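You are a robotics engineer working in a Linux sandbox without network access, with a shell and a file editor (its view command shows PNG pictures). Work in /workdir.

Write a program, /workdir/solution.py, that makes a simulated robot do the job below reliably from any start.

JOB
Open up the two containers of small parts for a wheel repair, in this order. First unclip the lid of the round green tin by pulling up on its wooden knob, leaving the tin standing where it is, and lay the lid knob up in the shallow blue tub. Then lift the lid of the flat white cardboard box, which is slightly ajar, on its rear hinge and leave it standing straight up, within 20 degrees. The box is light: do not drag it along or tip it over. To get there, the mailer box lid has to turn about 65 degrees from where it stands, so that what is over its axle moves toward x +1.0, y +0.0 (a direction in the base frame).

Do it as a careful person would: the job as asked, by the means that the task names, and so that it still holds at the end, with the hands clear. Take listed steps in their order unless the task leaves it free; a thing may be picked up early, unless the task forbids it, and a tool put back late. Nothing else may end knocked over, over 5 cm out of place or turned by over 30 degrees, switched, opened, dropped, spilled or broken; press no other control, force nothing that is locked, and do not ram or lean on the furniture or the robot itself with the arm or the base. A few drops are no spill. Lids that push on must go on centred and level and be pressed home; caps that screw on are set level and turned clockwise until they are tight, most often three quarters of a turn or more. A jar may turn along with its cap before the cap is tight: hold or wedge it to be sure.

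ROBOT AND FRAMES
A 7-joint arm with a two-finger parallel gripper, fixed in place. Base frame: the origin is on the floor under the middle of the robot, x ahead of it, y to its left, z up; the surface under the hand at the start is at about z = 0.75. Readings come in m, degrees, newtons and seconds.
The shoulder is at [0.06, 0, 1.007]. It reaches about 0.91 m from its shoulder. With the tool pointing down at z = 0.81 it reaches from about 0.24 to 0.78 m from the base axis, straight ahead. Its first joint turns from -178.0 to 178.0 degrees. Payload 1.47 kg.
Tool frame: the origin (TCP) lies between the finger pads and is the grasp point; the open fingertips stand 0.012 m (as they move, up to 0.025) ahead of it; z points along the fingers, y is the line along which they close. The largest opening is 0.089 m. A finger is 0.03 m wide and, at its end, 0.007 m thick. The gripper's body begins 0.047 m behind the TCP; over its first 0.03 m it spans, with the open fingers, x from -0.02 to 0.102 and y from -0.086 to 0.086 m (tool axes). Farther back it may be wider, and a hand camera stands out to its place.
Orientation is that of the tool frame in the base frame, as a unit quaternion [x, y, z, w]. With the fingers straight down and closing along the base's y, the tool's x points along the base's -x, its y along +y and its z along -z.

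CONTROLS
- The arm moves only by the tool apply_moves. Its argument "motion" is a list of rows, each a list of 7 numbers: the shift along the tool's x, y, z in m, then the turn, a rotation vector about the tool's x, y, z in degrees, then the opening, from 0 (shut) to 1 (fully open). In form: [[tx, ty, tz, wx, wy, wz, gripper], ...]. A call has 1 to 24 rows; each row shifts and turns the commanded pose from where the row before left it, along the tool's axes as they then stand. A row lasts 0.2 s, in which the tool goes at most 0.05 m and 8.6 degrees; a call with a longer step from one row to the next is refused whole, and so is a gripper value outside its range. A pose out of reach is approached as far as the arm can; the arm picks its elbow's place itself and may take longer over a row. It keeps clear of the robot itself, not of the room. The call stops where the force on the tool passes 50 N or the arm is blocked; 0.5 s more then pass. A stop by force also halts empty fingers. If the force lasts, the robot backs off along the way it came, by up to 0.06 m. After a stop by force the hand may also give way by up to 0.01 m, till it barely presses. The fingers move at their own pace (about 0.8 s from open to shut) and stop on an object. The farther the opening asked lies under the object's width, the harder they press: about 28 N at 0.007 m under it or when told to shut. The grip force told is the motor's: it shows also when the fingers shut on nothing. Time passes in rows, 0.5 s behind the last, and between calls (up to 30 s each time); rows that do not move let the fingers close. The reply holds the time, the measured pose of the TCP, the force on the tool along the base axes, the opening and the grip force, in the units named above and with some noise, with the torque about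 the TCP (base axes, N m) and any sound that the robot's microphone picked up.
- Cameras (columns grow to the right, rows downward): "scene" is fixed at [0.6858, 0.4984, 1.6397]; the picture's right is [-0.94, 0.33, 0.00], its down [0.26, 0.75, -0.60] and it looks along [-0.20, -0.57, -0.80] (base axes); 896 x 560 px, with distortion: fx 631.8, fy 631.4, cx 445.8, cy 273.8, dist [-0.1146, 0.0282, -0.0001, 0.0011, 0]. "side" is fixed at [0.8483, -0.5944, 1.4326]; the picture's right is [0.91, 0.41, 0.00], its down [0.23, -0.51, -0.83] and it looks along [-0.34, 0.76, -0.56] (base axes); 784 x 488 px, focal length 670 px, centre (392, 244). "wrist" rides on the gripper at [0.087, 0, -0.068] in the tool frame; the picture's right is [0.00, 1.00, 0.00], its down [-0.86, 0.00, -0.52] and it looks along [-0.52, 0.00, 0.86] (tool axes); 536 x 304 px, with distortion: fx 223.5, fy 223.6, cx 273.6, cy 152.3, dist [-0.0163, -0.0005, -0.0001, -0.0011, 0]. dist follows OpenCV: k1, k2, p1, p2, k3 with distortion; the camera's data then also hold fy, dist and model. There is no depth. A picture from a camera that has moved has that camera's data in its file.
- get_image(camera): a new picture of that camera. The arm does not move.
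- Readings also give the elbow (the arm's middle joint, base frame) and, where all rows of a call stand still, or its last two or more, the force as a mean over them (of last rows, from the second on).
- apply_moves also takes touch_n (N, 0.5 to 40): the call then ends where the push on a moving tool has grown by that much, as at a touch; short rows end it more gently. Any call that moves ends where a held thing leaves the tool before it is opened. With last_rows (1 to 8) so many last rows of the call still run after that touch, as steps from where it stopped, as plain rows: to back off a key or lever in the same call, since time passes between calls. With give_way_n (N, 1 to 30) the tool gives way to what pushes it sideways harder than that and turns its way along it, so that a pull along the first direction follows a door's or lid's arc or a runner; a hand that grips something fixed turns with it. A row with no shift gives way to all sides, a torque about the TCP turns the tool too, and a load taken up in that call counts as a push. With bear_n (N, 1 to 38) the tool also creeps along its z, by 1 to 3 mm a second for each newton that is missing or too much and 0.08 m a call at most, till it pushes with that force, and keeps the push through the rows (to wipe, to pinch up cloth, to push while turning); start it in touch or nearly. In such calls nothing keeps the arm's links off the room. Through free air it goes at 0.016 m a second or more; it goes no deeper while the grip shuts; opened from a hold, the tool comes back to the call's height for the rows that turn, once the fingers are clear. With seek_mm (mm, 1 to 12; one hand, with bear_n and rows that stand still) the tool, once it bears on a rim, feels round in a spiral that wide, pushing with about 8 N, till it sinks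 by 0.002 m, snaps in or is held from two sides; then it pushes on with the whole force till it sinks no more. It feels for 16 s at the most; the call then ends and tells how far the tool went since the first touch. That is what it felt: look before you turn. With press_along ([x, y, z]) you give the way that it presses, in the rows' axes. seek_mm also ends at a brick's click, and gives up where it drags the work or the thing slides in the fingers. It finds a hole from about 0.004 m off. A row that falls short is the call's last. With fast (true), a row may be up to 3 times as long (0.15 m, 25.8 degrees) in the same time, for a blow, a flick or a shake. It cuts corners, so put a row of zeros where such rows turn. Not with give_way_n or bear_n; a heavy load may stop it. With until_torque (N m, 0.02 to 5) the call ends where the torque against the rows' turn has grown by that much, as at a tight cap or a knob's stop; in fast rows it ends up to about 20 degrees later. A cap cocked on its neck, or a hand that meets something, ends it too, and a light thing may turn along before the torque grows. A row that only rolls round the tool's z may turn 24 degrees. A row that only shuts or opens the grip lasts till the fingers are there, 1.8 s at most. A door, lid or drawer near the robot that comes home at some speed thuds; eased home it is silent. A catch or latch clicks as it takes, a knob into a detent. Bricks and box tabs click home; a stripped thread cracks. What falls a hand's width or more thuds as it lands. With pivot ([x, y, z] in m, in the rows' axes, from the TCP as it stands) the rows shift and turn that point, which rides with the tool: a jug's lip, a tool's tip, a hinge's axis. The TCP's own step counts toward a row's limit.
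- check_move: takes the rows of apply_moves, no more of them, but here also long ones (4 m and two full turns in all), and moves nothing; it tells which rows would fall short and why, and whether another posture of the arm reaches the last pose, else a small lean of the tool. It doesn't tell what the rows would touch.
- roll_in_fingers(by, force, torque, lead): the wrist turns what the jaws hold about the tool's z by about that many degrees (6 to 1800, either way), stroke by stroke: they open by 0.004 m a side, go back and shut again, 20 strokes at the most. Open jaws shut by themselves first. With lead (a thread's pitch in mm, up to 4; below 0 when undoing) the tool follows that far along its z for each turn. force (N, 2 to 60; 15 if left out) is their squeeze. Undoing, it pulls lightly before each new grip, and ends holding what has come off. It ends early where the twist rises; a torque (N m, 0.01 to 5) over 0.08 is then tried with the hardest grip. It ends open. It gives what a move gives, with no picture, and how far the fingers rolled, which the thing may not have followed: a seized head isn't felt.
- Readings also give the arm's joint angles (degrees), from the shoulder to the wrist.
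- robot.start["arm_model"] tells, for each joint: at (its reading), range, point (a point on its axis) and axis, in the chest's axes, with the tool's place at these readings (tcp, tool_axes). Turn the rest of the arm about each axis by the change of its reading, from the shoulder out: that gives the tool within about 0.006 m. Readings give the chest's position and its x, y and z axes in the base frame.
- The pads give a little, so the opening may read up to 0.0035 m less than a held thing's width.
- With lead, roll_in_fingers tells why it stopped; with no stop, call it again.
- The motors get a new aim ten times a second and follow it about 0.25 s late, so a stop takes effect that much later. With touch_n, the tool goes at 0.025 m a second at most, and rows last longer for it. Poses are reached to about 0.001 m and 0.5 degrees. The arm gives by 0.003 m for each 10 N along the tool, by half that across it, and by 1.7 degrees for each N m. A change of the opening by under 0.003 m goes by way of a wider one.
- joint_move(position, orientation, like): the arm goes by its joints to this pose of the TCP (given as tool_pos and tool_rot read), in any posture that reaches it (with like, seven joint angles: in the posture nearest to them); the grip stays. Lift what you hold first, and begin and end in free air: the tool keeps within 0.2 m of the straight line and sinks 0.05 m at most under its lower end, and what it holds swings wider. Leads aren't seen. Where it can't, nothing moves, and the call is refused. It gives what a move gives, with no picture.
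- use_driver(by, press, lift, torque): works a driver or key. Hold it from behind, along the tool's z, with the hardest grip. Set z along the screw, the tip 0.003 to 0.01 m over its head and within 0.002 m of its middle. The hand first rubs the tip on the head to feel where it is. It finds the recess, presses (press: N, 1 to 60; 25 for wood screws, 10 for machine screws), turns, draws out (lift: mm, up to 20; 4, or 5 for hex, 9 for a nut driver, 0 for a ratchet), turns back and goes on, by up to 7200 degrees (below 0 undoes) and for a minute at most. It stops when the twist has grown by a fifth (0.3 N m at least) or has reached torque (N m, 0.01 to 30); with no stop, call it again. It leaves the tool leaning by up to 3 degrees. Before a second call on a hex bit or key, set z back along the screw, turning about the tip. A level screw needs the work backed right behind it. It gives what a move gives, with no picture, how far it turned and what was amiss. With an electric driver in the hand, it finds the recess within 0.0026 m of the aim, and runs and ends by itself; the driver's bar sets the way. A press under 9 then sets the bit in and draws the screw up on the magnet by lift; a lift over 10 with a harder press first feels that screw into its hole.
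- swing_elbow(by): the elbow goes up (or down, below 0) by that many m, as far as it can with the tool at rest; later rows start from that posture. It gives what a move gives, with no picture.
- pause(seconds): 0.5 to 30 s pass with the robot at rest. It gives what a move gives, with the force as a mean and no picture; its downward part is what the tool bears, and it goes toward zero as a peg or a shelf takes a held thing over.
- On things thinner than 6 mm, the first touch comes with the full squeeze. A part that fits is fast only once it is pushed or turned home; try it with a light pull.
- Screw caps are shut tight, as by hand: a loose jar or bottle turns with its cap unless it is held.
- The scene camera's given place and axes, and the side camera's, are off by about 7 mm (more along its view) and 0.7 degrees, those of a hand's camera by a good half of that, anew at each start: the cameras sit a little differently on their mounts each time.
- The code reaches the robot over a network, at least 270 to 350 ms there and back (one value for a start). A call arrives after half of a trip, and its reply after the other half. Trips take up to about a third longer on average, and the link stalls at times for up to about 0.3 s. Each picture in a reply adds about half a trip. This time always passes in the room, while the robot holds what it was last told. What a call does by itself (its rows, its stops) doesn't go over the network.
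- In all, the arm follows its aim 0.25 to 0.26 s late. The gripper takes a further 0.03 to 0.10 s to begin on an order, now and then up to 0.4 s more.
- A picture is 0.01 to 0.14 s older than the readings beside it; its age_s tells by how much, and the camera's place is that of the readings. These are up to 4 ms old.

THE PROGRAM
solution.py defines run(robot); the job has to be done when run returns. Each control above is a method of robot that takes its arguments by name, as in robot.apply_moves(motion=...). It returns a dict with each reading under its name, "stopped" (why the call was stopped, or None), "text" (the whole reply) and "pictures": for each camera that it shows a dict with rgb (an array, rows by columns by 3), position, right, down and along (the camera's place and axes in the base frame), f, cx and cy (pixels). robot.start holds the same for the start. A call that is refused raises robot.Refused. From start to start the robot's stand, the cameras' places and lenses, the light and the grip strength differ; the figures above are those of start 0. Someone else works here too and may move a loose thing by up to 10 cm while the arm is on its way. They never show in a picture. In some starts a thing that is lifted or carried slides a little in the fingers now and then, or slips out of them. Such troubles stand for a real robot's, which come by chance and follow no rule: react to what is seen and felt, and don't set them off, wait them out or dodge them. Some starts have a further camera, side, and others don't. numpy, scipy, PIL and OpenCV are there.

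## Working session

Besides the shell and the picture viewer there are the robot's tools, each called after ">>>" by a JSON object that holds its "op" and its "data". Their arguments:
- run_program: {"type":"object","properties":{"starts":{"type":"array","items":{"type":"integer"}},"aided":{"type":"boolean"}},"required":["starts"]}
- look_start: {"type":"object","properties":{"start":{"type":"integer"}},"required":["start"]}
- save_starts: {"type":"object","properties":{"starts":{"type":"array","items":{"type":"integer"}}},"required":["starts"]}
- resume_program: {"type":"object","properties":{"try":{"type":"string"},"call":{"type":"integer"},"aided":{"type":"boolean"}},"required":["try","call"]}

Start 0 reads:
time: 0.0
tool_pos: [0.4014, -0.2304, 1.0937]
tool_rot: [0.0, 1.0, 0.0, 0.0]
ft_force: [-0.1, -1.0, -0.4]
torque: [-0.05, -0.02, -0.01]
gripper_width: 0.0886
finger_force: 0.0
joint angles: [-41.3, -12.8, 6.4, 109.6, 1.4, 83.2, 144.7]
elbow: [0.0538, 0.0172, 1.3049]
chest position: [0.0001, 0.0001, 1.007]
chest axes: [[1.0, -0.0002, 0.0], [0.0002, 1.0, 0.0], [0.0, 0.0, 1.0]]
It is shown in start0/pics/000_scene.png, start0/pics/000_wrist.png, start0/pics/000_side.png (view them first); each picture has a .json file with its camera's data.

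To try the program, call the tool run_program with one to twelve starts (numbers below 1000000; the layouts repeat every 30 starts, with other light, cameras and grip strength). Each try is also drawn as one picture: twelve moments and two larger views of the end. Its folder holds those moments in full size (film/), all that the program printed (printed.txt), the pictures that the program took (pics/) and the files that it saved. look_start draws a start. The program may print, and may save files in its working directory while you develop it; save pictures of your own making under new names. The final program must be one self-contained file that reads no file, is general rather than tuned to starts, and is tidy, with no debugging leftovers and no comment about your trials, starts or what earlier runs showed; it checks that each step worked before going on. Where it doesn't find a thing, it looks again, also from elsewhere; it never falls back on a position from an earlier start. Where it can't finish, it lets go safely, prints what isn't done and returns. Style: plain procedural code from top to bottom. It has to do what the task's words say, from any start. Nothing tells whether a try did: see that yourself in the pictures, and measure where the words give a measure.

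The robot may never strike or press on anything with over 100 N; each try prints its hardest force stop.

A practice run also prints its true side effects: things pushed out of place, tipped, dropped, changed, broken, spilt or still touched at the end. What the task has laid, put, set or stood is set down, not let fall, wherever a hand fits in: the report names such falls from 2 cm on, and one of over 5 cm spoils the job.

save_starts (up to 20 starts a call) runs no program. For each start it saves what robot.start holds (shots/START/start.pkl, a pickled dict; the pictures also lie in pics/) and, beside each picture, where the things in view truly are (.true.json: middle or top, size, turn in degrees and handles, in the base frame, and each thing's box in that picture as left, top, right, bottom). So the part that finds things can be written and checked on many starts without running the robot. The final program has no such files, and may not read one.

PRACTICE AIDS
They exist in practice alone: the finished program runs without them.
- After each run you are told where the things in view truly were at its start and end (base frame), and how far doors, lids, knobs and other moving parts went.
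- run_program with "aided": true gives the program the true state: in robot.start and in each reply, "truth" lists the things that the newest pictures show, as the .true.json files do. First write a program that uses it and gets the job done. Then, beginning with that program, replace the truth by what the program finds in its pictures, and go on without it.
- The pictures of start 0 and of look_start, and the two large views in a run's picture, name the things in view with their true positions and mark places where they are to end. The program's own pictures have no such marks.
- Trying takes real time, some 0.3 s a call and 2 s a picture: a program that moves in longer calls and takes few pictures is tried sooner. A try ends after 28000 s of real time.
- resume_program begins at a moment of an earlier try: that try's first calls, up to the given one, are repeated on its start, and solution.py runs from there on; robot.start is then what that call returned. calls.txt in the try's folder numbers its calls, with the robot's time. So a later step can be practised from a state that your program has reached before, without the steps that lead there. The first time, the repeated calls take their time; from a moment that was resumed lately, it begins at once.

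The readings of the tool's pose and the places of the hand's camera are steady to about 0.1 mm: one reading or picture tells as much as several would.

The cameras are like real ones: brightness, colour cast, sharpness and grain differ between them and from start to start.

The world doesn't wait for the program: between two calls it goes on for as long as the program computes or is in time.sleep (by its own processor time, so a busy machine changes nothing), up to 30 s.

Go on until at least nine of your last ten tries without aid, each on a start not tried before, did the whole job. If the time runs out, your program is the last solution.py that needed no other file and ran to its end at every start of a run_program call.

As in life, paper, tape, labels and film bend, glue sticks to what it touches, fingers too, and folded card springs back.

```bash
cd /workdir; ls -laR . | head -50; cat start0/pics/*.json; nproc; python3 -c "import cv2, scipy, numpy; print(cv2.__version__, scipy.__version__, numpy.__version__)"; python3 --version
```

```text
.:
total 16
drwxr-xr-x  4 agent agent 4096 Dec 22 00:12 .
drwxr-xr-x 22 root  root  4096 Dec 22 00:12 ..
drwxr-xr-x  2 agent agent 4096 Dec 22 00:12 pics
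drwxr-xr-x  3 agent agent 4096 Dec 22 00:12 start0

./pics:
total 8
drwxr-xr-x 2 agent agent 4096 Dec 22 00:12 .
drwxr-xr-x 4 agent agent 4096 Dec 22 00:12 ..

./start0:
total 12
drwxr-xr-x 3 agent agent 4096 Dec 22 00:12 .
drwxr-xr-x 4 agent agent 4096 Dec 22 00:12 ..
drwxr-xr-x 2 agent agent 4096 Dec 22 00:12 pics

./start0/pics:
total 1300
drwxr-xr-x 2 agent agent   4096 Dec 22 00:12 .
drwxr-xr-x 3 agent agent   4096 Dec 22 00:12 ..
-rw-r--r-- 1 agent agent    277 Jan  1  1970 000_scene.json
-rw-r--r-- 1 agent agent 611092 Jan  1  1970 000_scene.png
-rw-r--r-- 1 agent agent    198 Jan  1  1970 000_side.json
-rw-r--r-- 1 agent agent 486144 Jan  1  1970 000_side.png
-rw-r--r-- 1 agent agent    277 Jan  1  1970 000_wrist.json
-rw-r--r-- 1 agent agent 204926 Jan  1  1970 000_wrist.png
{"position": [0.6858, 0.4984, 1.6397], "right": [-0.9446, 0.3282, 0.0], "down": [0.2621, 0.7545, -0.6017], "along": [-0.1975, -0.5684, -0.7987], "f": 631.8, "cx": 445.8, "cy": 273.8, "fy": 631.4, "dist": [-0.1146, 0.0282, -0.0001, 0.0011, 0], "model": "radial", "age_s": 0.105}{"position": [0.8483, -0.5944, 1.4326], "right": [0.9133, 0.4073, 0.0], "down": [0.2271, -0.5093, -0.8301], "along": [-0.3381, 0.7581, -0.5576], "f": 670.4, "cx": 392.0, "cy": 244.0, "age_s": 0.077}{"position": [0.3143, -0.2296, 1.1605], "right": [0.0019, 1.0, 0.0003], "down": [0.8564, -0.0017, 0.5162], "along": [0.5162, -0.0007, -0.8564], "f": 223.5, "cx": 273.6, "cy": 152.3, "fy": 223.6, "dist": [-0.0163, -0.0005, -0.0001, -0.0011, 0], "model": "radial", "age_s": 0.03}2
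4.12.0 1.16.1 2.3.5
Python 3.13.15
```

View /workdir/start0/pics/000_scene.png

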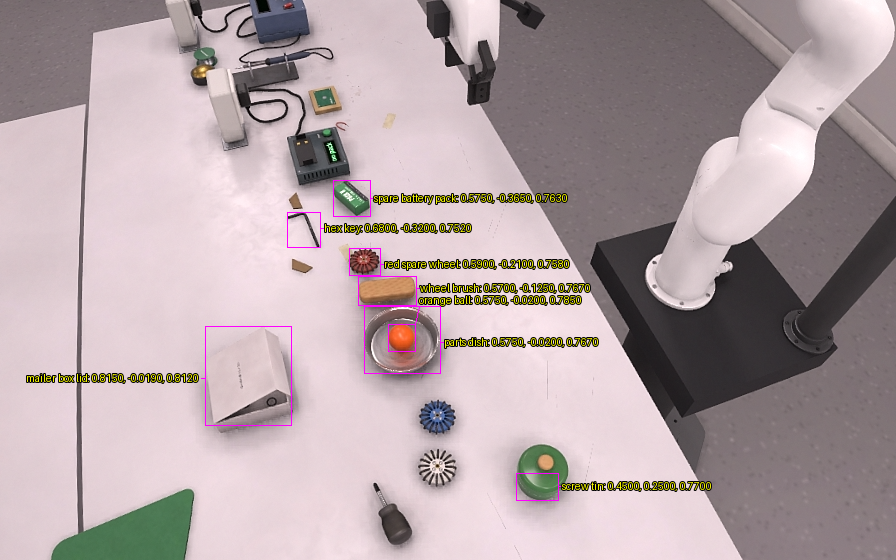

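View /workdir/start0/pics/000_wrist.png

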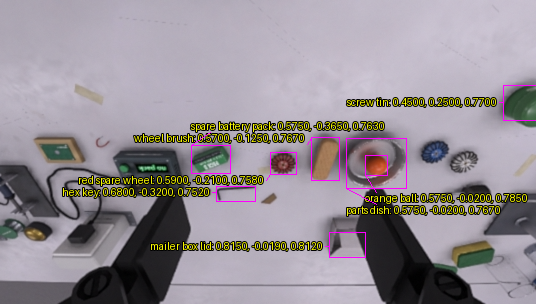

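View /workdir/start0/pics/000_side.png

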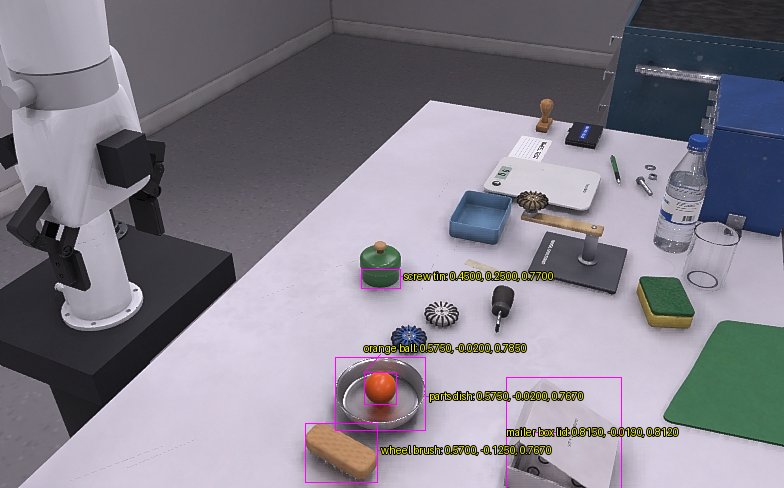

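>>> {"op": "save_starts", "data": {"starts": [0,1,2,3,4,5,6,7,8,9,10,11,12,13,14,15,16,17,18,19]}}

```text
shots/0: start.pkl, pics/000_scene.true.json, pics/000_wrist.true.json, pics/000_side.true.json
shots/1: start.pkl, pics/000_scene.true.json, pics/000_wrist.true.json, pics/000_side.true.json
shots/2: start.pkl, pics/000_scene.true.json, pics/000_wrist.true.json, pics/000_side.true.json
shots/3: start.pkl, pics/000_scene.true.json, pics/000_wrist.true.json, pics/000_side.true.json
shots/4: start.pkl, pics/000_scene.true.json, pics/000_wrist.true.json, pics/000_side.true.json
shots/5: start.pkl, pics/000_scene.true.json, pics/000_wrist.true.json, pics/000_side.true.json
shots/6: start.pkl, pics/000_scene.true.json, pics/000_wrist.true.json, pics/000_side.true.json
shots/7: start.pkl, pics/000_scene.true.json, pics/000_wrist.true.json, pics/000_side.true.json
shots/8: start.pkl, pics/000_scene.true.json, pics/000_wrist.true.json, pics/000_side.true.json
shots/9: start.pkl, pics/000_scene.true.json, pics/000_wrist.true.json, pics/000_side.true.json
shots/10: start.pkl, pics/000_scene.true.json, pics/000_wrist.true.json, pics/000_side.true.json
shots/11: start.pkl, pics/000_scene.true.json, pics/000_wrist.true.json, pics/000_side.true.json
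shots/12: start.pkl, pics/000_scene.true.json, pics/000_wrist.true.json, pics/000_side.true.json
shots/13: start.pkl, pics/000_scene.true.json, pics/000_wrist.true.json, pics/000_side.true.json
shots/14: start.pkl, pics/000_scene.true.json, pics/000_wrist.true.json, pics/000_side.true.json
shots/15: start.pkl, pics/000_scene.true.json, pics/000_wrist.true.json, pics/000_side.true.json
shots/16: start.pkl, pics/000_scene.true.json, pics/000_wrist.true.json, pics/000_side.true.json
shots/17: start.pkl, pics/000_scene.true.json, pics/000_wrist.true.json, pics/000_side.true.json
shots/18: start.pkl, pics/000_scene.true.json, pics/000_wrist.true.json, pics/000_side.true.json
shots/19: start.pkl, pics/000_scene.true.json, pics/000_wrist.true.json, pics/000_side.true.json
```

```bash
cd /workdir; ls shots/0/pics; cat shots/0/pics/000_scene.true.json; echo; cat shots/0/pics/000_side.true.json; echo; python3 -c "
import pickle
s=pickle.load(open('shots/0/start.pkl','rb'))
for k,v in s.items():
    if k=='pictures':
        for c,p in v.items(): print(c,{a:(b if a!='rgb' else b.shape) for a,b in p.items()})
    else: print(k,':',v)
"
```

```text
000_scene.json
000_scene.png
000_scene.true.json
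000_side.json
000_side.png
000_side.true.json
000_wrist.json
000_wrist.png
000_wrist.true.json
{"time_s": 0.0, "things": [{"name": "screw tin", "centre": [0.45, 0.25, 0.77], "size": [0.066, 0.066, 0.04], "yaw": -90.0, "tilt": 0, "foot_top_z": [0.75, 0.79], "box": [516, 473, 558, 500]}, {"name": "mailer box lid", "centre": [0.815, -0.019, 0.812], "handles": [[0.768, -0.016, 0.82]], "moves": "turns", "axis": [0.0, 1.0, 0.0], "pivot": [0.879, -0.016, 0.786], "now": 25.0, "shut_open": [0.0, 170.0], "box": [205, 326, 291, 425]}, {"name": "wheel brush", "centre": [0.57, -0.125, 0.767], "size": [0.095, 0.036, 0.034], "yaw": -10.0, "tilt": 0, "foot_top_z": [0.75, 0.784], "box": [358, 276, 416, 305]}, {"name": "red spare wheel", "centre": [0.59, -0.21, 0.758], "size": [0.056, 0.056, 0.016], "yaw": -90.0, "tilt": 0, "foot_top_z": [0.75, 0.766], "box": [349, 248, 380, 275]}, {"name": "spare battery pack", "centre": [0.575, -0.365, 0.763], "size": [0.072, 0.034, 0.026], "yaw": -66.0, "tilt": 0, "foot_top_z": [0.75, 0.776], "box": [333, 180, 370, 216]}, {"name": "orange ball", "centre": [0.575, -0.02, 0.785], "size": [0.043, 0.043, 0.043], "yaw": -90.0, "tilt": 0, "foot_top_z": [0.764, 0.807], "box": [388, 324, 415, 351]}, {"name": "parts dish", "centre": [0.575, -0.02, 0.767], "size": [0.12, 0.117, 0.035], "yaw": -90.0, "tilt": 0, "foot_top_z": [0.75, 0.785], "box": [364, 306, 440, 373]}, {"name": "hex key", "centre": [0.68, -0.32, 0.752], "size": [0.095, 0.036, 0.005], "yaw": -85.0, "tilt": 0, "foot_top_z": [0.75, 0.755], "handles": [[0.664, -0.312, 0.752]], "box": [287, 212, 320, 247]}]}
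{"time_s": 0.0, "things": [{"name": "screw tin", "centre": [0.45, 0.25, 0.77], "size": [0.066, 0.066, 0.04], "yaw": -90.0, "tilt": 0, "foot_top_z": [0.75, 0.79], "box": [361, 269, 400, 288]}, {"name": "mailer box lid", "centre": [0.815, -0.019, 0.812], "handles": [[0.768, -0.016, 0.82]], "moves": "turns", "axis": [0.0, 1.0, 0.0], "pivot": [0.879, -0.016, 0.786], "now": 25.0, "shut_open": [0.0, 170.0], "box": [506, 377, 621, 488]}, {"name": "wheel brush", "centre": [0.57, -0.125, 0.767], "size": [0.095, 0.036, 0.034], "yaw": -10.0, "tilt": 0, "foot_top_z": [0.75, 0.784], "box": [305, 423, 377, 482]}, {"name": "red spare wheel", "centre": [0.59, -0.21, 0.758], "size": [0.056, 0.056, 0.016], "yaw": -90.0, "tilt": 0, "foot_top_z": [0.75, 0.766]}, {"name": "spare battery pack", "centre": [0.575, -0.365, 0.763], "size": [0.072, 0.034, 0.026], "yaw": -66.0, "tilt": 0, "foot_top_z": [0.75, 0.776]}, {"name": "orange ball", "centre": [0.575, -0.02, 0.785], "size": [0.043, 0.043, 0.043], "yaw": -90.0, "tilt": 0, "foot_top_z": [0.764, 0.807], "box": [364, 372, 396, 404]}, {"name": "parts dish", "centre": [0.575, -0.02, 0.767], "size": [0.12, 0.117, 0.035], "yaw": -90.0, "tilt": 0, "foot_top_z": [0.75, 0.785], "box": [335, 357, 425, 430]}, {"name": "hex key", "centre": [0.68, -0.32, 0.752], "size": [0.095, 0.036, 0.005], "yaw": -85.0, "tilt": 0, "foot_top_z": [0.75, 0.755], "handles": [[0.664, -0.312, 0.752]]}]}
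stopped : None
text : time: 0.0
tool_pos: [0.4014, -0.2304, 1.0937]
tool_rot: [0.0, 1.0, 0.0, 0.0]
ft_force: [-0.1, -1.0, -0.4]
torque: [-0.05, -0.02, -0.01]
gripper_width: 0.0886
finger_force: 0.0
joint angles: [-41.3, -12.8, 6.4, 109.6, 1.4, 83.2, 144.7]
elbow: [0.0538, 0.0172, 1.3049]
chest position: [0.0001, 0.0001, 1.007]
chest axes: [[1.0, -0.0002, 0.0], [0.0002, 1.0, 0.0], [0.0, 0.0, 1.0]]
time : 0.0
tool_pos : [0.4014, -0.2304, 1.0937]
tool_rot : [0.0, 1.0, 0.0, 0.0]
ft_force : [-0.1, -1.0, -0.4]
torque : [-0.05, -0.02, -0.01]
gripper_width : 0.0886
finger_force : 0.0
joint angles : [-41.3, -12.8, 6.4, 109.6, 1.4, 83.2, 144.7]
elbow : [0.0538, 0.0172, 1.3049]
chest position : [0.0001, 0.0001, 1.007]
chest axes : [[1.0, -0.0002, 0.0], [0.0002, 1.0, 0.0], [0.0, 0.0, 1.0]]
scene {'position': array([0.6858, 0.4984, 1.6397]), 'right': array([-0.9446,  0.3282,  0.    ]), 'down': array([ 0.2621,  0.7545, -0.6017]), 'along': array([-0.1975, -0.5684, -0.7987]), 'f': 631.8, 'cx': 445.8, 'cy': 273.8, 'fy': 631.4, 'dist': array([-1.146e-01,  2.820e-02, -1.000e-04,  1.100e-03,  0.000e+00]), 'model': 'radial', 'age_s': 0.105, 'rgb': (560, 896, 3)}
wrist {'position': array([ 0.3143, -0.2296,  1.1605]), 'right': array([1.9e-03, 1.0e+00, 3.0e-04]), 'down': array([ 0.8564, -0.0017,  0.5162]), 'along': array([ 5.162e-01, -7.000e-04, -8.564e-01]), 'f': 223.5, 'cx': 273.6, 'cy': 152.3, 'fy': 223.6, 'dist': array([-0.0163, -0.0005, -0.0001, -0.0011,  0.    ]), 'model': 'radial', 'age_s': 0.03, 'rgb': (304, 536, 3)}
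side {'position': array([ 0.8483, -0.5944,  1.4326]), 'right': array([0.9133, 0.4073, 0.    ]), 'down': array([ 0.2271, -0.5093, -0.8301]), 'along': array([-0.3381,  0.7581, -0.5576]), 'f': 670.4, 'cx': 392.0, 'cy': 244.0, 'age_s': 0.077, 'rgb': (488, 784, 3)}
arm_model : {'at': [-41.34, -12.84, 6.38, 109.61, 1.42, 83.15, 144.72], 'range': [[-175.0, 175.0], [-116.0, 118.0], [-175.0, 175.0], [-3.0, 181.0], [-175.0, 175.0], [-95.0, 178.0], [-175.0, 175.0]], 'point': [[0.06, 0.0, 0.0], [0.06, 0.0, 0.0], [0.0111, 0.043, 0.2857], [0.0532, 0.0138, 0.2973], [0.3394, -0.1864, 0.3334], [0.3394, -0.1864, 0.3334], [0.4014, -0.2303, 0.2364]], 'axis': [[0.0, 0.0, 1.0], [0.6605, 0.7508, 0.0], [-0.1669, 0.1468, 0.975], [0.5751, 0.8177, -0.0247], [0.8104, -0.5736, -0.1192], [0.5777, 0.8163, 0.0], [0.0, 0.0, -1.0]], 'slides': [False, False, False, False, False, False, False], 'tcp': [0.4014, -0.2303, 0.0866], 'tool_axes': [[-1.0, 0.0001, 0.0], [0.0001, 1.0, 0.0], [0.0, 0.0, -1.0]]}
```

>>> {"op": "save_starts", "data": {"starts": [20,21,22,23,24,25,26,27,28,29]}}

```text
shots/20: start.pkl, pics/000_scene.true.json, pics/000_wrist.true.json, pics/000_side.true.json
shots/21: start.pkl, pics/000_scene.true.json, pics/000_wrist.true.json, pics/000_side.true.json
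shots/22: start.pkl, pics/000_scene.true.json, pics/000_wrist.true.json, pics/000_side.true.json
shots/23: start.pkl, pics/000_scene.true.json, pics/000_wrist.true.json, pics/000_side.true.json
shots/24: start.pkl, pics/000_scene.true.json, pics/000_wrist.true.json, pics/000_side.true.json
shots/25: start.pkl, pics/000_scene.true.json, pics/000_wrist.true.json, pics/000_side.true.json
shots/26: start.pkl, pics/000_scene.true.json, pics/000_wrist.true.json, pics/000_side.true.json
shots/27: start.pkl, pics/000_scene.true.json, pics/000_wrist.true.json, pics/000_side.true.json
shots/28: start.pkl, pics/000_scene.true.json, pics/000_wrist.true.json, pics/000_side.true.json
shots/29: start.pkl, pics/000_scene.true.json, pics/000_wrist.true.json, pics/000_side.true.json
```

```bash
cd /workdir; cat > summ.py <<'E'
import pickle,json,glob,numpy as np
for i in range(30):
    s=pickle.load(open(f'shots/{i}/start.pkl','rb'))
    T={}
    for f in glob.glob(f'shots/{i}/pics/*.true.json'):
        for t in json.load(open(f))['things']: T[t['name']]=t
    print(i,s['tool_pos'],s['tool_rot'],s['chest position'],list(s['pictures']), s['pictures']['scene']['position'])
    for n,t in T.items():
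        if 'tin' in n or 'box' in n or 'tub' in n or 'lid' in n: print('    ',{k:v for k,v in t.items() if k not in('box',)})
    print('    ',[n for n in T])
E
python3 summ.py
python3 -c "
import cv2,numpy as np
for c in ['scene','side','wrist']:
  for k in range(0,30,6):
    ims=[cv2.imread(f'shots/{i}/pics/000_{c}.png') for i in range(k,k+6)]
    ims=[cv2.resize(m,(896,560)) for m in ims]
    cv2.imwrite(f'pics/m_{c}_{k}.png',np.vstack([np.hstack(ims[j:j+2]) for j in (0,2,4)]))
"
```

```text
0 [0.4014, -0.2304, 1.0937] [0.0, 1.0, 0.0, 0.0] [0.0001, 0.0001, 1.007] ['scene', 'wrist', 'side'] [0.6858 0.4984 1.6397]
     {'name': 'screw tin', 'centre': [0.45, 0.25, 0.77], 'size': [0.066, 0.066, 0.04], 'yaw': -90.0, 'tilt': 0, 'foot_top_z': [0.75, 0.79]}
     {'name': 'mailer box lid', 'centre': [0.815, -0.019, 0.812], 'handles': [[0.768, -0.016, 0.82]], 'moves': 'turns', 'axis': [0.0, 1.0, 0.0], 'pivot': [0.879, -0.016, 0.786], 'now': 25.0, 'shut_open': [0.0, 170.0]}
     ['screw tin', 'mailer box lid', 'wheel brush', 'red spare wheel', 'spare battery pack', 'orange ball', 'parts dish', 'hex key']
1 [0.3569, 0.0692, 1.0975] [0.0, 1.0, 0.0, 0.0] [0.0, -0.0001, 1.007] ['scene', 'wrist', 'side'] [0.3792 0.857  1.412 ]
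     {'name': 'screw tin', 'centre': [0.45, 0.3, 0.77], 'size': [0.066, 0.066, 0.04], 'yaw': -90.0, 'tilt': 0, 'foot_top_z': [0.75, 0.79]}
     {'name': 'mailer box lid', 'centre': [0.815, 0.031, 0.812], 'handles': [[0.768, 0.034, 0.82]], 'moves': 'turns', 'axis': [0.0, 1.0, 0.0], 'pivot': [0.879, 0.034, 0.786], 'now': 25.0, 'shut_open': [0.0, 170.0]}
     {'name': 'lid', 'centre': [0.45, 0.3, 0.798], 'size': [0.071, 0.071, 0.044], 'yaw': -90.0, 'tilt': 0, 'foot_top_z': [0.776, 0.82], 'handles': [[0.45, 0.3, 0.815]]}
     ['screw tin', 'mailer box lid', 'orange ball', 'lid', 'parts dish', 'blue spare wheel', 'wheel brush', 'white spare wheel']
2 [0.2768, 0.2811, 1.0493] [0.0, 1.0, 0.0, 0.0] [-0.0, 0.0001, 1.0069] ['scene', 'wrist', 'side'] [0.7143 0.6729 1.6143]
     {'name': 'screw tin', 'centre': [0.4, 0.35, 0.77], 'size': [0.066, 0.066, 0.04], 'yaw': -90.0, 'tilt': 0, 'foot_top_z': [0.75, 0.79]}
     {'name': 'mailer box lid', 'centre': [0.765, 0.081, 0.812], 'handles': [[0.718, 0.084, 0.82]], 'moves': 'turns', 'axis': [0.0, 1.0, 0.0], 'pivot': [0.829, 0.084, 0.786], 'now': 25.0, 'shut_open': [0.0, 170.0]}
     {'name': 'lid', 'centre': [0.4, 0.35, 0.798], 'size': [0.071, 0.071, 0.044], 'yaw': -90.0, 'tilt': 0, 'foot_top_z': [0.776, 0.82], 'handles': [[0.4, 0.35, 0.815]]}
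     {'name': 'stubby screwdriver', 'centre': [0.62, 0.33, 0.766], 'size': [0.095, 0.036, 0.033], 'yaw': -80.0, 'tilt': 0, 'foot_top_z': [0.75, 0.783], 'handles': [[0.616, 0.355, 0.766]]}
     ['screw tin', 'mailer box lid', 'lid', 'blue spare wheel', 'white spare wheel', 'orange ball', 'parts dish', 'stubby screwdriver']
3 [0.3547, 0.2971, 1.1265] [0.0, 1.0, 0.0, 0.0] [0.0, 0.0001, 1.0069] ['scene', 'wrist', 'side'] [0.6829 0.7236 1.5543]
     {'name': 'screw tin', 'centre': [0.4, 0.3, 0.77], 'size': [0.066, 0.066, 0.04], 'yaw': -90.0, 'tilt': 0, 'foot_top_z': [0.75, 0.79]}
     {'name': 'mailer box lid', 'centre': [0.765, 0.031, 0.812], 'handles': [[0.718, 0.034, 0.82]], 'moves': 'turns', 'axis': [0.0, 1.0, 0.0], 'pivot': [0.829, 0.034, 0.786], 'now': 25.0, 'shut_open': [0.0, 170.0]}
     {'name': 'lid', 'centre': [0.4, 0.3, 0.798], 'size': [0.071, 0.071, 0.044], 'yaw': -90.0, 'tilt': 0, 'foot_top_z': [0.776, 0.82], 'handles': [[0.4, 0.3, 0.815]]}
     {'name': 'stubby screwdriver', 'centre': [0.62, 0.28, 0.766], 'size': [0.095, 0.036, 0.033], 'yaw': -80.0, 'tilt': 0, 'foot_top_z': [0.75, 0.783], 'handles': [[0.615, 0.306, 0.766]]}
     ['screw tin', 'mailer box lid', 'lid', 'brown spare wheel', 'white spare wheel', 'blue spare wheel', 'stubby screwdriver']
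4 [0.3513, 0.4016, 1.1155] [0.0, 1.0, 0.0, 0.0] [-0.0001, 0.0001, 1.0072] ['scene', 'wrist', 'side'] [ 0.8931 -0.4786  1.4017]
     {'name': 'screw tin', 'centre': [0.45, 0.25, 0.77], 'size': [0.066, 0.066, 0.04], 'yaw': -90.0, 'tilt': 0, 'foot_top_z': [0.75, 0.79]}
     {'name': 'mailer box lid', 'centre': [0.815, -0.019, 0.812], 'handles': [[0.768, -0.016, 0.82]], 'moves': 'turns', 'axis': [0.0, 1.0, 0.0], 'pivot': [0.879, -0.016, 0.786], 'now': 25.0, 'shut_open': [0.0, 170.0]}
     {'name': 'lid', 'centre': [0.45, 0.25, 0.798], 'size': [0.071, 0.071, 0.044], 'yaw': -90.0, 'tilt': 0, 'foot_top_z': [0.776, 0.82], 'handles': [[0.45, 0.25, 0.815]]}
     {'name': 'sponge tub', 'centre': [0.555, 0.485, 0.767], 'size': [0.13, 0.095, 0.035], 'yaw': -86.0, 'tilt': 0, 'foot_top_z': [0.75, 0.785]}
     ['screw tin', 'mailer box lid', 'lid', 'brown spare wheel', 'sponge tub']
5 [0.3858, 0.067, 1.0719] [0.0, 1.0, 0.0, 0.0] [-0.0, 0.0001, 1.007] ['scene', 'wrist', 'side'] [0.4614 0.6794 1.6223]
     {'name': 'screw tin', 'centre': [0.45, 0.3, 0.77], 'size': [0.066, 0.066, 0.04], 'yaw': -90.0, 'tilt': 0, 'foot_top_z': [0.75, 0.79]}
     {'name': 'mailer box lid', 'centre': [0.815, 0.031, 0.812], 'handles': [[0.768, 0.034, 0.82]], 'moves': 'turns', 'axis': [0.0, 1.0, 0.0], 'pivot': [0.879, 0.034, 0.786], 'now': 25.0, 'shut_open': [0.0, 170.0]}
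     {'name': 'lid', 'centre': [0.45, 0.3, 0.798], 'size': [0.071, 0.071, 0.044], 'yaw': -90.0, 'tilt': 0, 'foot_top_z': [0.776, 0.82], 'handles': [[0.45, 0.3, 0.815]]}
     ['screw tin', 'mailer box lid', 'orange ball', 'parts dish', 'lid', 'blue spare wheel', 'wheel brush', 'white spare wheel', 'red spare wheel']
6 [0.4292, -0.0035, 1.0989] [0.0, 1.0, 0.0, 0.0] [0.0002, -0.0, 1.007] ['scene', 'wrist', 'side'] [0.9625 0.5422 1.5483]
     {'name': 'screw tin', 'centre': [0.4, 0.35, 0.77], 'size': [0.066, 0.066, 0.04], 'yaw': -90.0, 'tilt': 0, 'foot_top_z': [0.75, 0.79]}
     {'name': 'mailer box lid', 'centre': [0.765, 0.081, 0.812], 'handles': [[0.718, 0.084, 0.82]], 'moves': 'turns', 'axis': [0.0, 1.0, 0.0], 'pivot': [0.829, 0.084, 0.786], 'now': 25.0, 'shut_open': [0.0, 170.0]}
     ['screw tin', 'mailer box lid', 'orange ball', 'wheel brush', 'parts dish', 'red spare wheel', 'blue spare wheel', 'wood offcut', 'spare battery pack']
7 [0.3795, -0.2652, 1.0878] [0.0, 1.0, 0.0, 0.0] [0.0001, 0.0, 1.0071] ['scene', 'wrist', 'side'] [ 0.8872 -0.5919  1.3729]
     {'name': 'screw tin', 'centre': [0.4, 0.3, 0.77], 'size': [0.066, 0.066, 0.04], 'yaw': -90.0, 'tilt': 0, 'foot_top_z': [0.75, 0.79]}
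     {'name': 'mailer box lid', 'centre': [0.765, 0.031, 0.812], 'handles': [[0.718, 0.034, 0.82]], 'moves': 'turns', 'axis': [0.0, 1.0, 0.0], 'pivot': [0.829, 0.034, 0.786], 'now': 25.0, 'shut_open': [0.0, 170.0]}
     ['screw tin', 'mailer box lid', 'spare battery pack', 'red spare wheel', 'wheel brush', 'charger start button', 'pack charger', 'hex key', 'wood offcut', 'orange ball']
8 [0.3888, -0.2512, 1.1191] [0.0, 1.0, 0.0, 0.0] [0.0, 0.0, 1.007] ['scene', 'wrist', 'side'] [ 0.7243 -0.4443  1.6447]
     {'name': 'screw tin', 'centre': [0.45, 0.25, 0.77], 'size': [0.066, 0.066, 0.04], 'yaw': -90.0, 'tilt': 0, 'foot_top_z': [0.75, 0.79]}
     {'name': 'mailer box lid', 'centre': [0.815, -0.019, 0.812], 'handles': [[0.768, -0.016, 0.82]], 'moves': 'turns', 'axis': [0.0, 1.0, 0.0], 'pivot': [0.879, -0.016, 0.786], 'now': 25.0, 'shut_open': [0.0, 170.0]}
     ['screw tin', 'mailer box lid', 'wheel brush', 'red spare wheel', 'spare battery pack', 'orange ball']
9 [0.3895, -0.0428, 1.0481] [0.0, 1.0, 0.0, 0.0] [0.0003, 0.0001, 1.007] ['scene', 'wrist', 'side'] [ 1.0042 -0.0177  1.6348]
     {'name': 'screw tin', 'centre': [0.45, 0.3, 0.77], 'size': [0.066, 0.066, 0.04], 'yaw': -90.0, 'tilt': 0, 'foot_top_z': [0.75, 0.79]}
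     {'name': 'mailer box lid', 'centre': [0.815, 0.031, 0.812], 'handles': [[0.768, 0.034, 0.82]], 'moves': 'turns', 'axis': [0.0, 1.0, 0.0], 'pivot': [0.879, 0.034, 0.786], 'now': 25.0, 'shut_open': [0.0, 170.0]}
     {'name': 'lid', 'centre': [0.45, 0.3, 0.798], 'size': [0.071, 0.071, 0.044], 'yaw': -90.0, 'tilt': 0, 'foot_top_z': [0.776, 0.82], 'handles': [[0.45, 0.3, 0.815]]}
     ['screw tin', 'mailer box lid', 'orange ball', 'wheel brush', 'parts dish', 'red spare wheel', 'blue spare wheel', 'lid', 'spare battery pack', 'white spare wheel']
10 [0.2732, 0.2747, 1.0331] [0.0, 1.0, 0.0, 0.0] [-0.0002, -0.0001, 1.0072] ['scene', 'wrist', 'side'] [ 0.8904 -0.3529  1.4421]
     {'name': 'screw tin', 'centre': [0.4, 0.35, 0.77], 'size': [0.066, 0.066, 0.04], 'yaw': -90.0, 'tilt': 0, 'foot_top_z': [0.75, 0.79]}
     {'name': 'mailer box lid', 'centre': [0.765, 0.081, 0.812], 'handles': [[0.718, 0.084, 0.82]], 'moves': 'turns', 'axis': [0.0, 1.0, 0.0], 'pivot': [0.829, 0.084, 0.786], 'now': 25.0, 'shut_open': [0.0, 170.0]}
     {'name': 'lid', 'centre': [0.4, 0.35, 0.798], 'size': [0.071, 0.071, 0.044], 'yaw': -90.0, 'tilt': 0, 'foot_top_z': [0.776, 0.82], 'handles': [[0.4, 0.35, 0.815]]}
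     {'name': 'stubby screwdriver', 'centre': [0.62, 0.33, 0.766], 'size': [0.095, 0.036, 0.033], 'yaw': -80.0, 'tilt': 0, 'foot_top_z': [0.75, 0.783], 'handles': [[0.616, 0.355, 0.766]]}
     ['screw tin', 'mailer box lid', 'lid', 'blue spare wheel', 'white spare wheel', 'orange ball', 'parts dish', 'stubby screwdriver']
11 [0.3678, 0.1345, 1.1123] [0.0, 1.0, 0.0, 0.0] [0.0, -0.0, 1.0071] ['scene', 'wrist', 'side'] [ 0.8121 -0.3268  1.5647]
     {'name': 'screw tin', 'centre': [0.4, 0.3, 0.77], 'size': [0.066, 0.066, 0.04], 'yaw': -90.0, 'tilt': 0, 'foot_top_z': [0.75, 0.79]}
     {'name': 'mailer box lid', 'centre': [0.765, 0.031, 0.812], 'handles': [[0.718, 0.034, 0.82]], 'moves': 'turns', 'axis': [0.0, 1.0, 0.0], 'pivot': [0.829, 0.034, 0.786], 'now': 25.0, 'shut_open': [0.0, 170.0]}
     {'name': 'lid', 'centre': [0.4, 0.3, 0.798], 'size': [0.071, 0.071, 0.044], 'yaw': -90.0, 'tilt': 0, 'foot_top_z': [0.776, 0.82], 'handles': [[0.4, 0.3, 0.815]]}
     ['screw tin', 'mailer box lid', 'lid', 'orange ball', 'blue spare wheel', 'parts dish', 'white spare wheel', 'wheel brush']
12 [0.3677, 0.1349, 1.1235] [0.0, 1.0, 0.0, 0.0] [0.0001, 0.0, 1.0069] ['scene', 'wrist', 'side'] [ 0.7415 -0.5117  1.4843]
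     {'name': 'screw tin', 'centre': [0.45, 0.25, 0.77], 'size': [0.066, 0.066, 0.04], 'yaw': -90.0, 'tilt': 0, 'foot_top_z': [0.75, 0.79]}
     {'name': 'mailer box lid', 'centre': [0.815, -0.019, 0.812], 'handles': [[0.768, -0.016, 0.82]], 'moves': 'turns', 'axis': [0.0, 1.0, 0.0], 'pivot': [0.879, -0.016, 0.786], 'now': 25.0, 'shut_open': [0.0, 170.0]}
     {'name': 'lid', 'centre': [0.45, 0.25, 0.798], 'size': [0.071, 0.071, 0.044], 'yaw': -90.0, 'tilt': 0, 'foot_top_z': [0.776, 0.82], 'handles': [[0.45, 0.25, 0.815]]}
     ['screw tin', 'mailer box lid', 'lid', 'blue spare wheel', 'orange ball', 'white spare wheel', 'parts dish']
13 [0.4264, 0.0961, 1.0612] [0.001, 1.0, 0.0, 0.0] [-0.0002, 0.0001, 1.0071] ['scene', 'wrist', 'side'] [0.1937 0.6533 1.5555]
     {'name': 'screw tin', 'centre': [0.45, 0.3, 0.77], 'size': [0.066, 0.066, 0.04], 'yaw': -90.0, 'tilt': 0, 'foot_top_z': [0.75, 0.79]}
     {'name': 'mailer box lid', 'centre': [0.815, 0.031, 0.812], 'handles': [[0.768, 0.034, 0.82]], 'moves': 'turns', 'axis': [0.0, 1.0, 0.0], 'pivot': [0.879, 0.034, 0.786], 'now': 25.0, 'shut_open': [0.0, 170.0]}
     {'name': 'lid', 'centre': [0.45, 0.3, 0.798], 'size': [0.071, 0.071, 0.044], 'yaw': -90.0, 'tilt': 0, 'foot_top_z': [0.776, 0.82], 'handles': [[0.45, 0.3, 0.815]]}
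     {'name': 'stubby screwdriver', 'centre': [0.67, 0.28, 0.766], 'size': [0.095, 0.036, 0.033], 'yaw': -80.0, 'tilt': 0, 'foot_top_z': [0.75, 0.783], 'handles': [[0.665, 0.305, 0.766]]}
     ['screw tin', 'mailer box lid', 'orange ball', 'lid', 'blue spare wheel', 'parts dish', 'wheel brush', 'white spare wheel', 'stubby screwdriver', 'red spare wheel']
14 [0.3917, -0.0111, 1.0691] [0.0, 1.0, 0.0, 0.0] [-0.0, 0.0, 1.0072] ['scene', 'wrist', 'side'] [1.1079 0.2911 1.5058]
     {'name': 'screw tin', 'centre': [0.4, 0.35, 0.77], 'size': [0.066, 0.066, 0.04], 'yaw': -90.0, 'tilt': 0, 'foot_top_z': [0.75, 0.79]}
     {'name': 'mailer box lid', 'centre': [0.765, 0.081, 0.812], 'handles': [[0.718, 0.084, 0.82]], 'moves': 'turns', 'axis': [0.0, 1.0, 0.0], 'pivot': [0.829, 0.084, 0.786], 'now': 25.0, 'shut_open': [0.0, 170.0]}
     ['screw tin', 'mailer box lid', 'wheel brush', 'orange ball', 'parts dish', 'red spare wheel', 'blue spare wheel', 'spare battery pack', 'wood offcut', 'hex key']
15 [0.3673, 0.1357, 1.0996] [0.0, 1.0, 0.0, 0.0] [-0.0001, -0.0002, 1.007] ['scene', 'wrist', 'side'] [1.0012 0.1149 1.6239]
     {'name': 'screw tin', 'centre': [0.4, 0.3, 0.77], 'size': [0.066, 0.066, 0.04], 'yaw': -90.0, 'tilt': 0, 'foot_top_z': [0.75, 0.79]}
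     {'name': 'mailer box lid', 'centre': [0.765, 0.031, 0.812], 'handles': [[0.718, 0.034, 0.82]], 'moves': 'turns', 'axis': [0.0, 1.0, 0.0], 'pivot': [0.829, 0.034, 0.786], 'now': 25.0, 'shut_open': [0.0, 170.0]}
     {'name': 'lid', 'centre': [0.4, 0.3, 0.798], 'size': [0.071, 0.071, 0.044], 'yaw': -90.0, 'tilt': 0, 'foot_top_z': [0.776, 0.82], 'handles': [[0.4, 0.3, 0.815]]}
     {'name': 'stubby screwdriver', 'centre': [0.62, 0.28, 0.766], 'size': [0.095, 0.036, 0.033], 'yaw': -80.0, 'tilt': 0, 'foot_top_z': [0.75, 0.783], 'handles': [[0.615, 0.305, 0.766]]}
     ['screw tin', 'mailer box lid', 'lid', 'orange ball', 'blue spare wheel', 'parts dish', 'white spare wheel', 'wheel brush', 'stubby screwdriver']
16 [0.36, 0.336, 1.0401] [0.0, 1.0, 0.0, 0.0] [-0.0001, 0.0001, 1.007] ['scene', 'wrist', 'side'] [ 0.8156 -0.3782  1.5755]
     {'name': 'screw tin', 'centre': [0.45, 0.25, 0.77], 'size': [0.066, 0.066, 0.04], 'yaw': -90.0, 'tilt': 0, 'foot_top_z': [0.75, 0.79]}
     {'name': 'mailer box lid', 'centre': [0.815, -0.019, 0.812], 'handles': [[0.768, -0.016, 0.82]], 'moves': 'turns', 'axis': [0.0, 1.0, 0.0], 'pivot': [0.879, -0.016, 0.786], 'now': 25.0, 'shut_open': [0.0, 170.0]}
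     {'name': 'lid', 'centre': [0.45, 0.25, 0.798], 'size': [0.071, 0.071, 0.044], 'yaw': -90.0, 'tilt': 0, 'foot_top_z': [0.776, 0.82], 'handles': [[0.45, 0.25, 0.815]]}
     {'name': 'sponge tub', 'centre': [0.555, 0.485, 0.767], 'size': [0.13, 0.095, 0.035], 'yaw': -86.0, 'tilt': 0, 'foot_top_z': [0.75, 0.785]}
     {'name': 'stubby screwdriver', 'centre': [0.67, 0.23, 0.766], 'size': [0.095, 0.036, 0.033], 'yaw': -80.0, 'tilt': 0, 'foot_top_z': [0.75, 0.783], 'handles': [[0.665, 0.255, 0.766]]}
     ['screw tin', 'mailer box lid', 'lid', 'brown spare wheel', 'sponge tub', 'white spare wheel', 'blue spare wheel', 'stand arm', 'stubby screwdriver', 'bench scale tare button']
17 [0.3831, -0.1797, 1.137] [0.0, 1.0, 0.0, 0.0] [-0.0002, 0.0001, 1.0069] ['scene', 'wrist', 'side'] [ 0.2583 -0.5315  1.4569]
     {'name': 'screw tin', 'centre': [0.45, 0.3, 0.77], 'size': [0.066, 0.066, 0.04], 'yaw': -90.0, 'tilt': 0, 'foot_top_z': [0.75, 0.79]}
     {'name': 'mailer box lid', 'centre': [0.815, 0.031, 0.812], 'handles': [[0.768, 0.034, 0.82]], 'moves': 'turns', 'axis': [0.0, 1.0, 0.0], 'pivot': [0.879, 0.034, 0.786], 'now': 25.0, 'shut_open': [0.0, 170.0]}
     ['screw tin', 'mailer box lid', 'wheel brush', 'red spare wheel', 'spare battery pack']
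18 [0.3546, -0.1688, 1.105] [0.0, 1.0, 0.0, 0.0] [-0.0001, -0.0002, 1.007] ['scene', 'wrist', 'side'] [0.0511 0.6366 1.4273]
     {'name': 'screw tin', 'centre': [0.4, 0.35, 0.77], 'size': [0.066, 0.066, 0.04], 'yaw': -90.0, 'tilt': 0, 'foot_top_z': [0.75, 0.79]}
     {'name': 'mailer box lid', 'centre': [0.765, 0.081, 0.812], 'handles': [[0.718, 0.084, 0.82]], 'moves': 'turns', 'axis': [0.0, 1.0, 0.0], 'pivot': [0.829, 0.084, 0.786], 'now': 25.0, 'shut_open': [0.0, 170.0]}
     ['screw tin', 'mailer box lid', 'spare battery pack', 'red spare wheel', 'wheel brush', 'orange ball', 'hex key']
19 [0.3863, -0.0651, 1.0724] [0.0, 1.0, 0.0, 0.0] [-0.0001, 0.0002, 1.007] ['scene', 'wrist', 'side'] [0.5689 0.8008 1.4559]
     {'name': 'screw tin', 'centre': [0.4, 0.3, 0.77], 'size': [0.066, 0.066, 0.04], 'yaw': -90.0, 'tilt': 0, 'foot_top_z': [0.75, 0.79]}
     {'name': 'mailer box lid', 'centre': [0.765, 0.031, 0.812], 'handles': [[0.718, 0.034, 0.82]], 'moves': 'turns', 'axis': [0.0, 1.0, 0.0], 'pivot': [0.829, 0.034, 0.786], 'now': 25.0, 'shut_open': [0.0, 170.0]}
     ['screw tin', 'mailer box lid', 'wheel brush', 'orange ball', 'parts dish', 'red spare wheel', 'blue spare wheel', 'spare battery pack', 'wood offcut']
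20 [0.3656, -0.2425, 1.0893] [0.0, 1.0, 0.0, 0.0] [0.0001, 0.0002, 1.0069] ['scene', 'wrist', 'side'] [ 0.9755 -0.5416  1.9166]
     {'name': 'screw tin', 'centre': [0.45, 0.25, 0.77], 'size': [0.066, 0.066, 0.04], 'yaw': -90.0, 'tilt': 0, 'foot_top_z': [0.75, 0.79]}
     {'name': 'mailer box lid', 'centre': [0.815, -0.019, 0.812], 'handles': [[0.768, -0.016, 0.82]], 'moves': 'turns', 'axis': [0.0, 1.0, 0.0], 'pivot': [0.879, -0.016, 0.786], 'now': 25.0, 'shut_open': [0.0, 170.0]}
     ['screw tin', 'mailer box lid', 'wheel brush', 'red spare wheel', 'spare battery pack', 'orange ball', 'parts dish']
21 [0.4262, 0.2036, 1.0372] [0.0, 1.0, 0.0, 0.0] [-0.0002, -0.0001, 1.0072] ['scene', 'wrist', 'side'] [ 0.5524 -0.3319  1.6441]
     {'name': 'screw tin', 'centre': [0.45, 0.3, 0.77], 'size': [0.066, 0.066, 0.04], 'yaw': -90.0, 'tilt': 0, 'foot_top_z': [0.75, 0.79]}
     {'name': 'mailer box lid', 'centre': [0.815, 0.031, 0.812], 'handles': [[0.768, 0.034, 0.82]], 'moves': 'turns', 'axis': [0.0, 1.0, 0.0], 'pivot': [0.879, 0.034, 0.786], 'now': 25.0, 'shut_open': [0.0, 170.0]}
     {'name': 'lid', 'centre': [0.45, 0.3, 0.798], 'size': [0.071, 0.071, 0.044], 'yaw': -90.0, 'tilt': 0, 'foot_top_z': [0.776, 0.82], 'handles': [[0.45, 0.3, 0.815]]}
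     {'name': 'stubby screwdriver', 'centre': [0.67, 0.28, 0.766], 'size': [0.095, 0.036, 0.033], 'yaw': -80.0, 'tilt': 0, 'foot_top_z': [0.75, 0.783], 'handles': [[0.665, 0.305, 0.766]]}
     ['screw tin', 'mailer box lid', 'lid', 'blue spare wheel', 'white spare wheel', 'orange ball', 'parts dish', 'stubby screwdriver', 'brown spare wheel', 'wheel brush', 'stand arm']
22 [0.3227, 0.367, 1.046] [0.0, 1.0, 0.0, 0.0] [0.0, -0.0, 1.0069] ['scene', 'wrist', 'side'] [ 0.4967 -0.3641  1.5793]
     {'name': 'screw tin', 'centre': [0.4, 0.35, 0.77], 'size': [0.066, 0.066, 0.04], 'yaw': -90.0, 'tilt': 0, 'foot_top_z': [0.75, 0.79]}
     {'name': 'mailer box lid', 'centre': [0.765, 0.081, 0.812], 'handles': [[0.718, 0.084, 0.82]], 'moves': 'turns', 'axis': [0.0, 1.0, 0.0], 'pivot': [0.829, 0.084, 0.786], 'now': 25.0, 'shut_open': [0.0, 170.0]}
     {'name': 'lid', 'centre': [0.4, 0.35, 0.798], 'size': [0.071, 0.071, 0.044], 'yaw': -90.0, 'tilt': 0, 'foot_top_z': [0.776, 0.82], 'handles': [[0.4, 0.35, 0.815]]}
     {'name': 'sponge tub', 'centre': [0.505, 0.585, 0.767], 'size': [0.13, 0.095, 0.035], 'yaw': -86.0, 'tilt': 0, 'foot_top_z': [0.75, 0.785]}
     {'name': 'stubby screwdriver', 'centre': [0.62, 0.33, 0.766], 'size': [0.095, 0.036, 0.033], 'yaw': -80.0, 'tilt': 0, 'foot_top_z': [0.75, 0.783], 'handles': [[0.616, 0.355, 0.766]]}
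     ['screw tin', 'mailer box lid', 'lid', 'white spare wheel', 'blue spare wheel', 'brown spare wheel', 'sponge tub', 'stubby screwdriver', 'stand arm', 'orange ball']
23 [0.4087, -0.0269, 1.0923] [0.0, 1.0, 0.0, 0.0] [0.0001, 0.0001, 1.0071] ['scene', 'wrist', 'side'] [ 0.5792 -0.4883  1.489 ]
     {'name': 'screw tin', 'centre': [0.4, 0.3, 0.77], 'size': [0.066, 0.066, 0.04], 'yaw': -90.0, 'tilt': 0, 'foot_top_z': [0.75, 0.79]}
     {'name': 'mailer box lid', 'centre': [0.765, 0.031, 0.812], 'handles': [[0.718, 0.034, 0.82]], 'moves': 'turns', 'axis': [0.0, 1.0, 0.0], 'pivot': [0.829, 0.034, 0.786], 'now': 25.0, 'shut_open': [0.0, 170.0]}
     {'name': 'lid', 'centre': [0.4, 0.3, 0.798], 'size': [0.071, 0.071, 0.044], 'yaw': -90.0, 'tilt': 0, 'foot_top_z': [0.776, 0.82], 'handles': [[0.4, 0.3, 0.815]]}
     ['screw tin', 'mailer box lid', 'orange ball', 'wheel brush', 'parts dish', 'red spare wheel', 'blue spare wheel', 'lid', 'white spare wheel', 'wood offcut']
24 [0.4186, -0.0847, 1.0994] [0.0, 1.0, 0.0, 0.0] [-0.0001, 0.0001, 1.007] ['scene', 'wrist', 'side'] [-0.1331  0.8176  1.6377]
     {'name': 'screw tin', 'centre': [0.45, 0.25, 0.77], 'size': [0.066, 0.066, 0.04], 'yaw': -90.0, 'tilt': 0, 'foot_top_z': [0.75, 0.79]}
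     {'name': 'mailer box lid', 'centre': [0.815, -0.019, 0.812], 'handles': [[0.768, -0.016, 0.82]], 'moves': 'turns', 'axis': [0.0, 1.0, 0.0], 'pivot': [0.879, -0.016, 0.786], 'now': 25.0, 'shut_open': [0.0, 170.0]}
     ['screw tin', 'mailer box lid', 'orange ball', 'wheel brush', 'parts dish', 'red spare wheel', 'blue spare wheel']
25 [0.4733, 0.2473, 1.1273] [0.0, 1.0, 0.0, 0.0] [0.0001, 0.0001, 1.0071] ['scene', 'wrist', 'side'] [ 0.7348 -0.3971  1.5592]
     {'name': 'screw tin', 'centre': [0.45, 0.3, 0.77], 'size': [0.066, 0.066, 0.04], 'yaw': -90.0, 'tilt': 0, 'foot_top_z': [0.75, 0.79]}
     {'name': 'mailer box lid', 'centre': [0.815, 0.031, 0.812], 'handles': [[0.768, 0.034, 0.82]], 'moves': 'turns', 'axis': [0.0, 1.0, 0.0], 'pivot': [0.879, 0.034, 0.786], 'now': 25.0, 'shut_open': [0.0, 170.0]}
     {'name': 'lid', 'centre': [0.45, 0.3, 0.798], 'size': [0.071, 0.071, 0.044], 'yaw': -90.0, 'tilt': 0, 'foot_top_z': [0.776, 0.82], 'handles': [[0.45, 0.3, 0.815]]}
     {'name': 'stubby screwdriver', 'centre': [0.67, 0.28, 0.766], 'size': [0.095, 0.036, 0.033], 'yaw': -80.0, 'tilt': 0, 'foot_top_z': [0.75, 0.783], 'handles': [[0.665, 0.305, 0.766]]}
     ['screw tin', 'mailer box lid', 'lid', 'white spare wheel', 'blue spare wheel', 'brown spare wheel', 'stubby screwdriver', 'orange ball', 'parts dish', 'stand arm']
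26 [0.3918, -0.0013, 1.0614] [0.0, 1.0, 0.0, 0.0] [-0.0001, 0.0, 1.007] ['scene', 'wrist', 'side'] [0.7802 0.7281 1.5281]
     {'name': 'screw tin', 'centre': [0.4, 0.35, 0.77], 'size': [0.066, 0.066, 0.04], 'yaw': -90.0, 'tilt': 0, 'foot_top_z': [0.75, 0.79]}
     {'name': 'mailer box lid', 'centre': [0.765, 0.081, 0.812], 'handles': [[0.718, 0.084, 0.82]], 'moves': 'turns', 'axis': [0.0, 1.0, 0.0], 'pivot': [0.829, 0.084, 0.786], 'now': 25.0, 'shut_open': [0.0, 170.0]}
     {'name': 'lid', 'centre': [0.4, 0.35, 0.798], 'size': [0.071, 0.071, 0.044], 'yaw': -90.0, 'tilt': 0, 'foot_top_z': [0.776, 0.82], 'handles': [[0.4, 0.35, 0.815]]}
     ['screw tin', 'mailer box lid', 'orange ball', 'wheel brush', 'parts dish', 'red spare wheel', 'blue spare wheel', 'spare battery pack', 'wood offcut', 'lid', 'white spare wheel', 'hex key']
27 [0.447, -0.1062, 1.1163] [0.0, 1.0, 0.0, 0.0] [-0.0, -0.0001, 1.0069] ['scene', 'wrist', 'side'] [0.876  0.6593 1.448 ]
     {'name': 'screw tin', 'centre': [0.4, 0.3, 0.77], 'size': [0.066, 0.066, 0.04], 'yaw': -90.0, 'tilt': 0, 'foot_top_z': [0.75, 0.79]}
     {'name': 'mailer box lid', 'centre': [0.765, 0.031, 0.812], 'handles': [[0.718, 0.034, 0.82]], 'moves': 'turns', 'axis': [0.0, 1.0, 0.0], 'pivot': [0.829, 0.034, 0.786], 'now': 25.0, 'shut_open': [0.0, 170.0]}
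     ['screw tin', 'mailer box lid', 'wheel brush', 'orange ball', 'red spare wheel', 'parts dish', 'spare battery pack', 'wood offcut', 'hex key']
28 [0.3492, 0.4041, 1.1348] [0.0, 1.0, 0.0, 0.0] [-0.0001, -0.0001, 1.007] ['scene', 'wrist', 'side'] [ 0.786  -0.3936  1.5261]
     {'name': 'screw tin', 'centre': [0.45, 0.3, 0.77], 'size': [0.066, 0.066, 0.04], 'yaw': -90.0, 'tilt': 0, 'foot_top_z': [0.75, 0.79]}
     {'name': 'mailer box lid', 'centre': [0.815, 0.031, 0.812], 'handles': [[0.768, 0.034, 0.82]], 'moves': 'turns', 'axis': [0.0, 1.0, 0.0], 'pivot': [0.879, 0.034, 0.786], 'now': 25.0, 'shut_open': [0.0, 170.0]}
     {'name': 'lid', 'centre': [0.45, 0.3, 0.798], 'size': [0.071, 0.071, 0.044], 'yaw': -90.0, 'tilt': 0, 'foot_top_z': [0.776, 0.82], 'handles': [[0.45, 0.3, 0.815]]}
     {'name': 'sponge tub', 'centre': [0.555, 0.535, 0.767], 'size': [0.13, 0.095, 0.035], 'yaw': -86.0, 'tilt': 0, 'foot_top_z': [0.75, 0.785]}
     ['screw tin', 'mailer box lid', 'lid', 'brown spare wheel', 'sponge tub']
29 [0.3498, 0.1173, 1.1404] [0.0, 1.0, 0.0, 0.0] [0.0001, 0.0, 1.0069] ['scene', 'wrist', 'side'] [0.801  0.5804 1.6381]
     {'name': 'screw tin', 'centre': [0.4, 0.35, 0.77], 'size': [0.066, 0.066, 0.04], 'yaw': -90.0, 'tilt': 0, 'foot_top_z': [0.75, 0.79]}
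     {'name': 'mailer box lid', 'centre': [0.765, 0.081, 0.812], 'handles': [[0.718, 0.084, 0.82]], 'moves': 'turns', 'axis': [0.0, 1.0, 0.0], 'pivot': [0.829, 0.084, 0.786], 'now': 25.0, 'shut_open': [0.0, 170.0]}
     {'name': 'lid', 'centre': [0.4, 0.35, 0.798], 'size': [0.071, 0.071, 0.044], 'yaw': -90.0, 'tilt': 0, 'foot_top_z': [0.776, 0.82], 'handles': [[0.4, 0.35, 0.815]]}
     ['screw tin', 'mailer box lid', 'orange ball', 'parts dish', 'lid', 'blue spare wheel', 'wheel brush']
```

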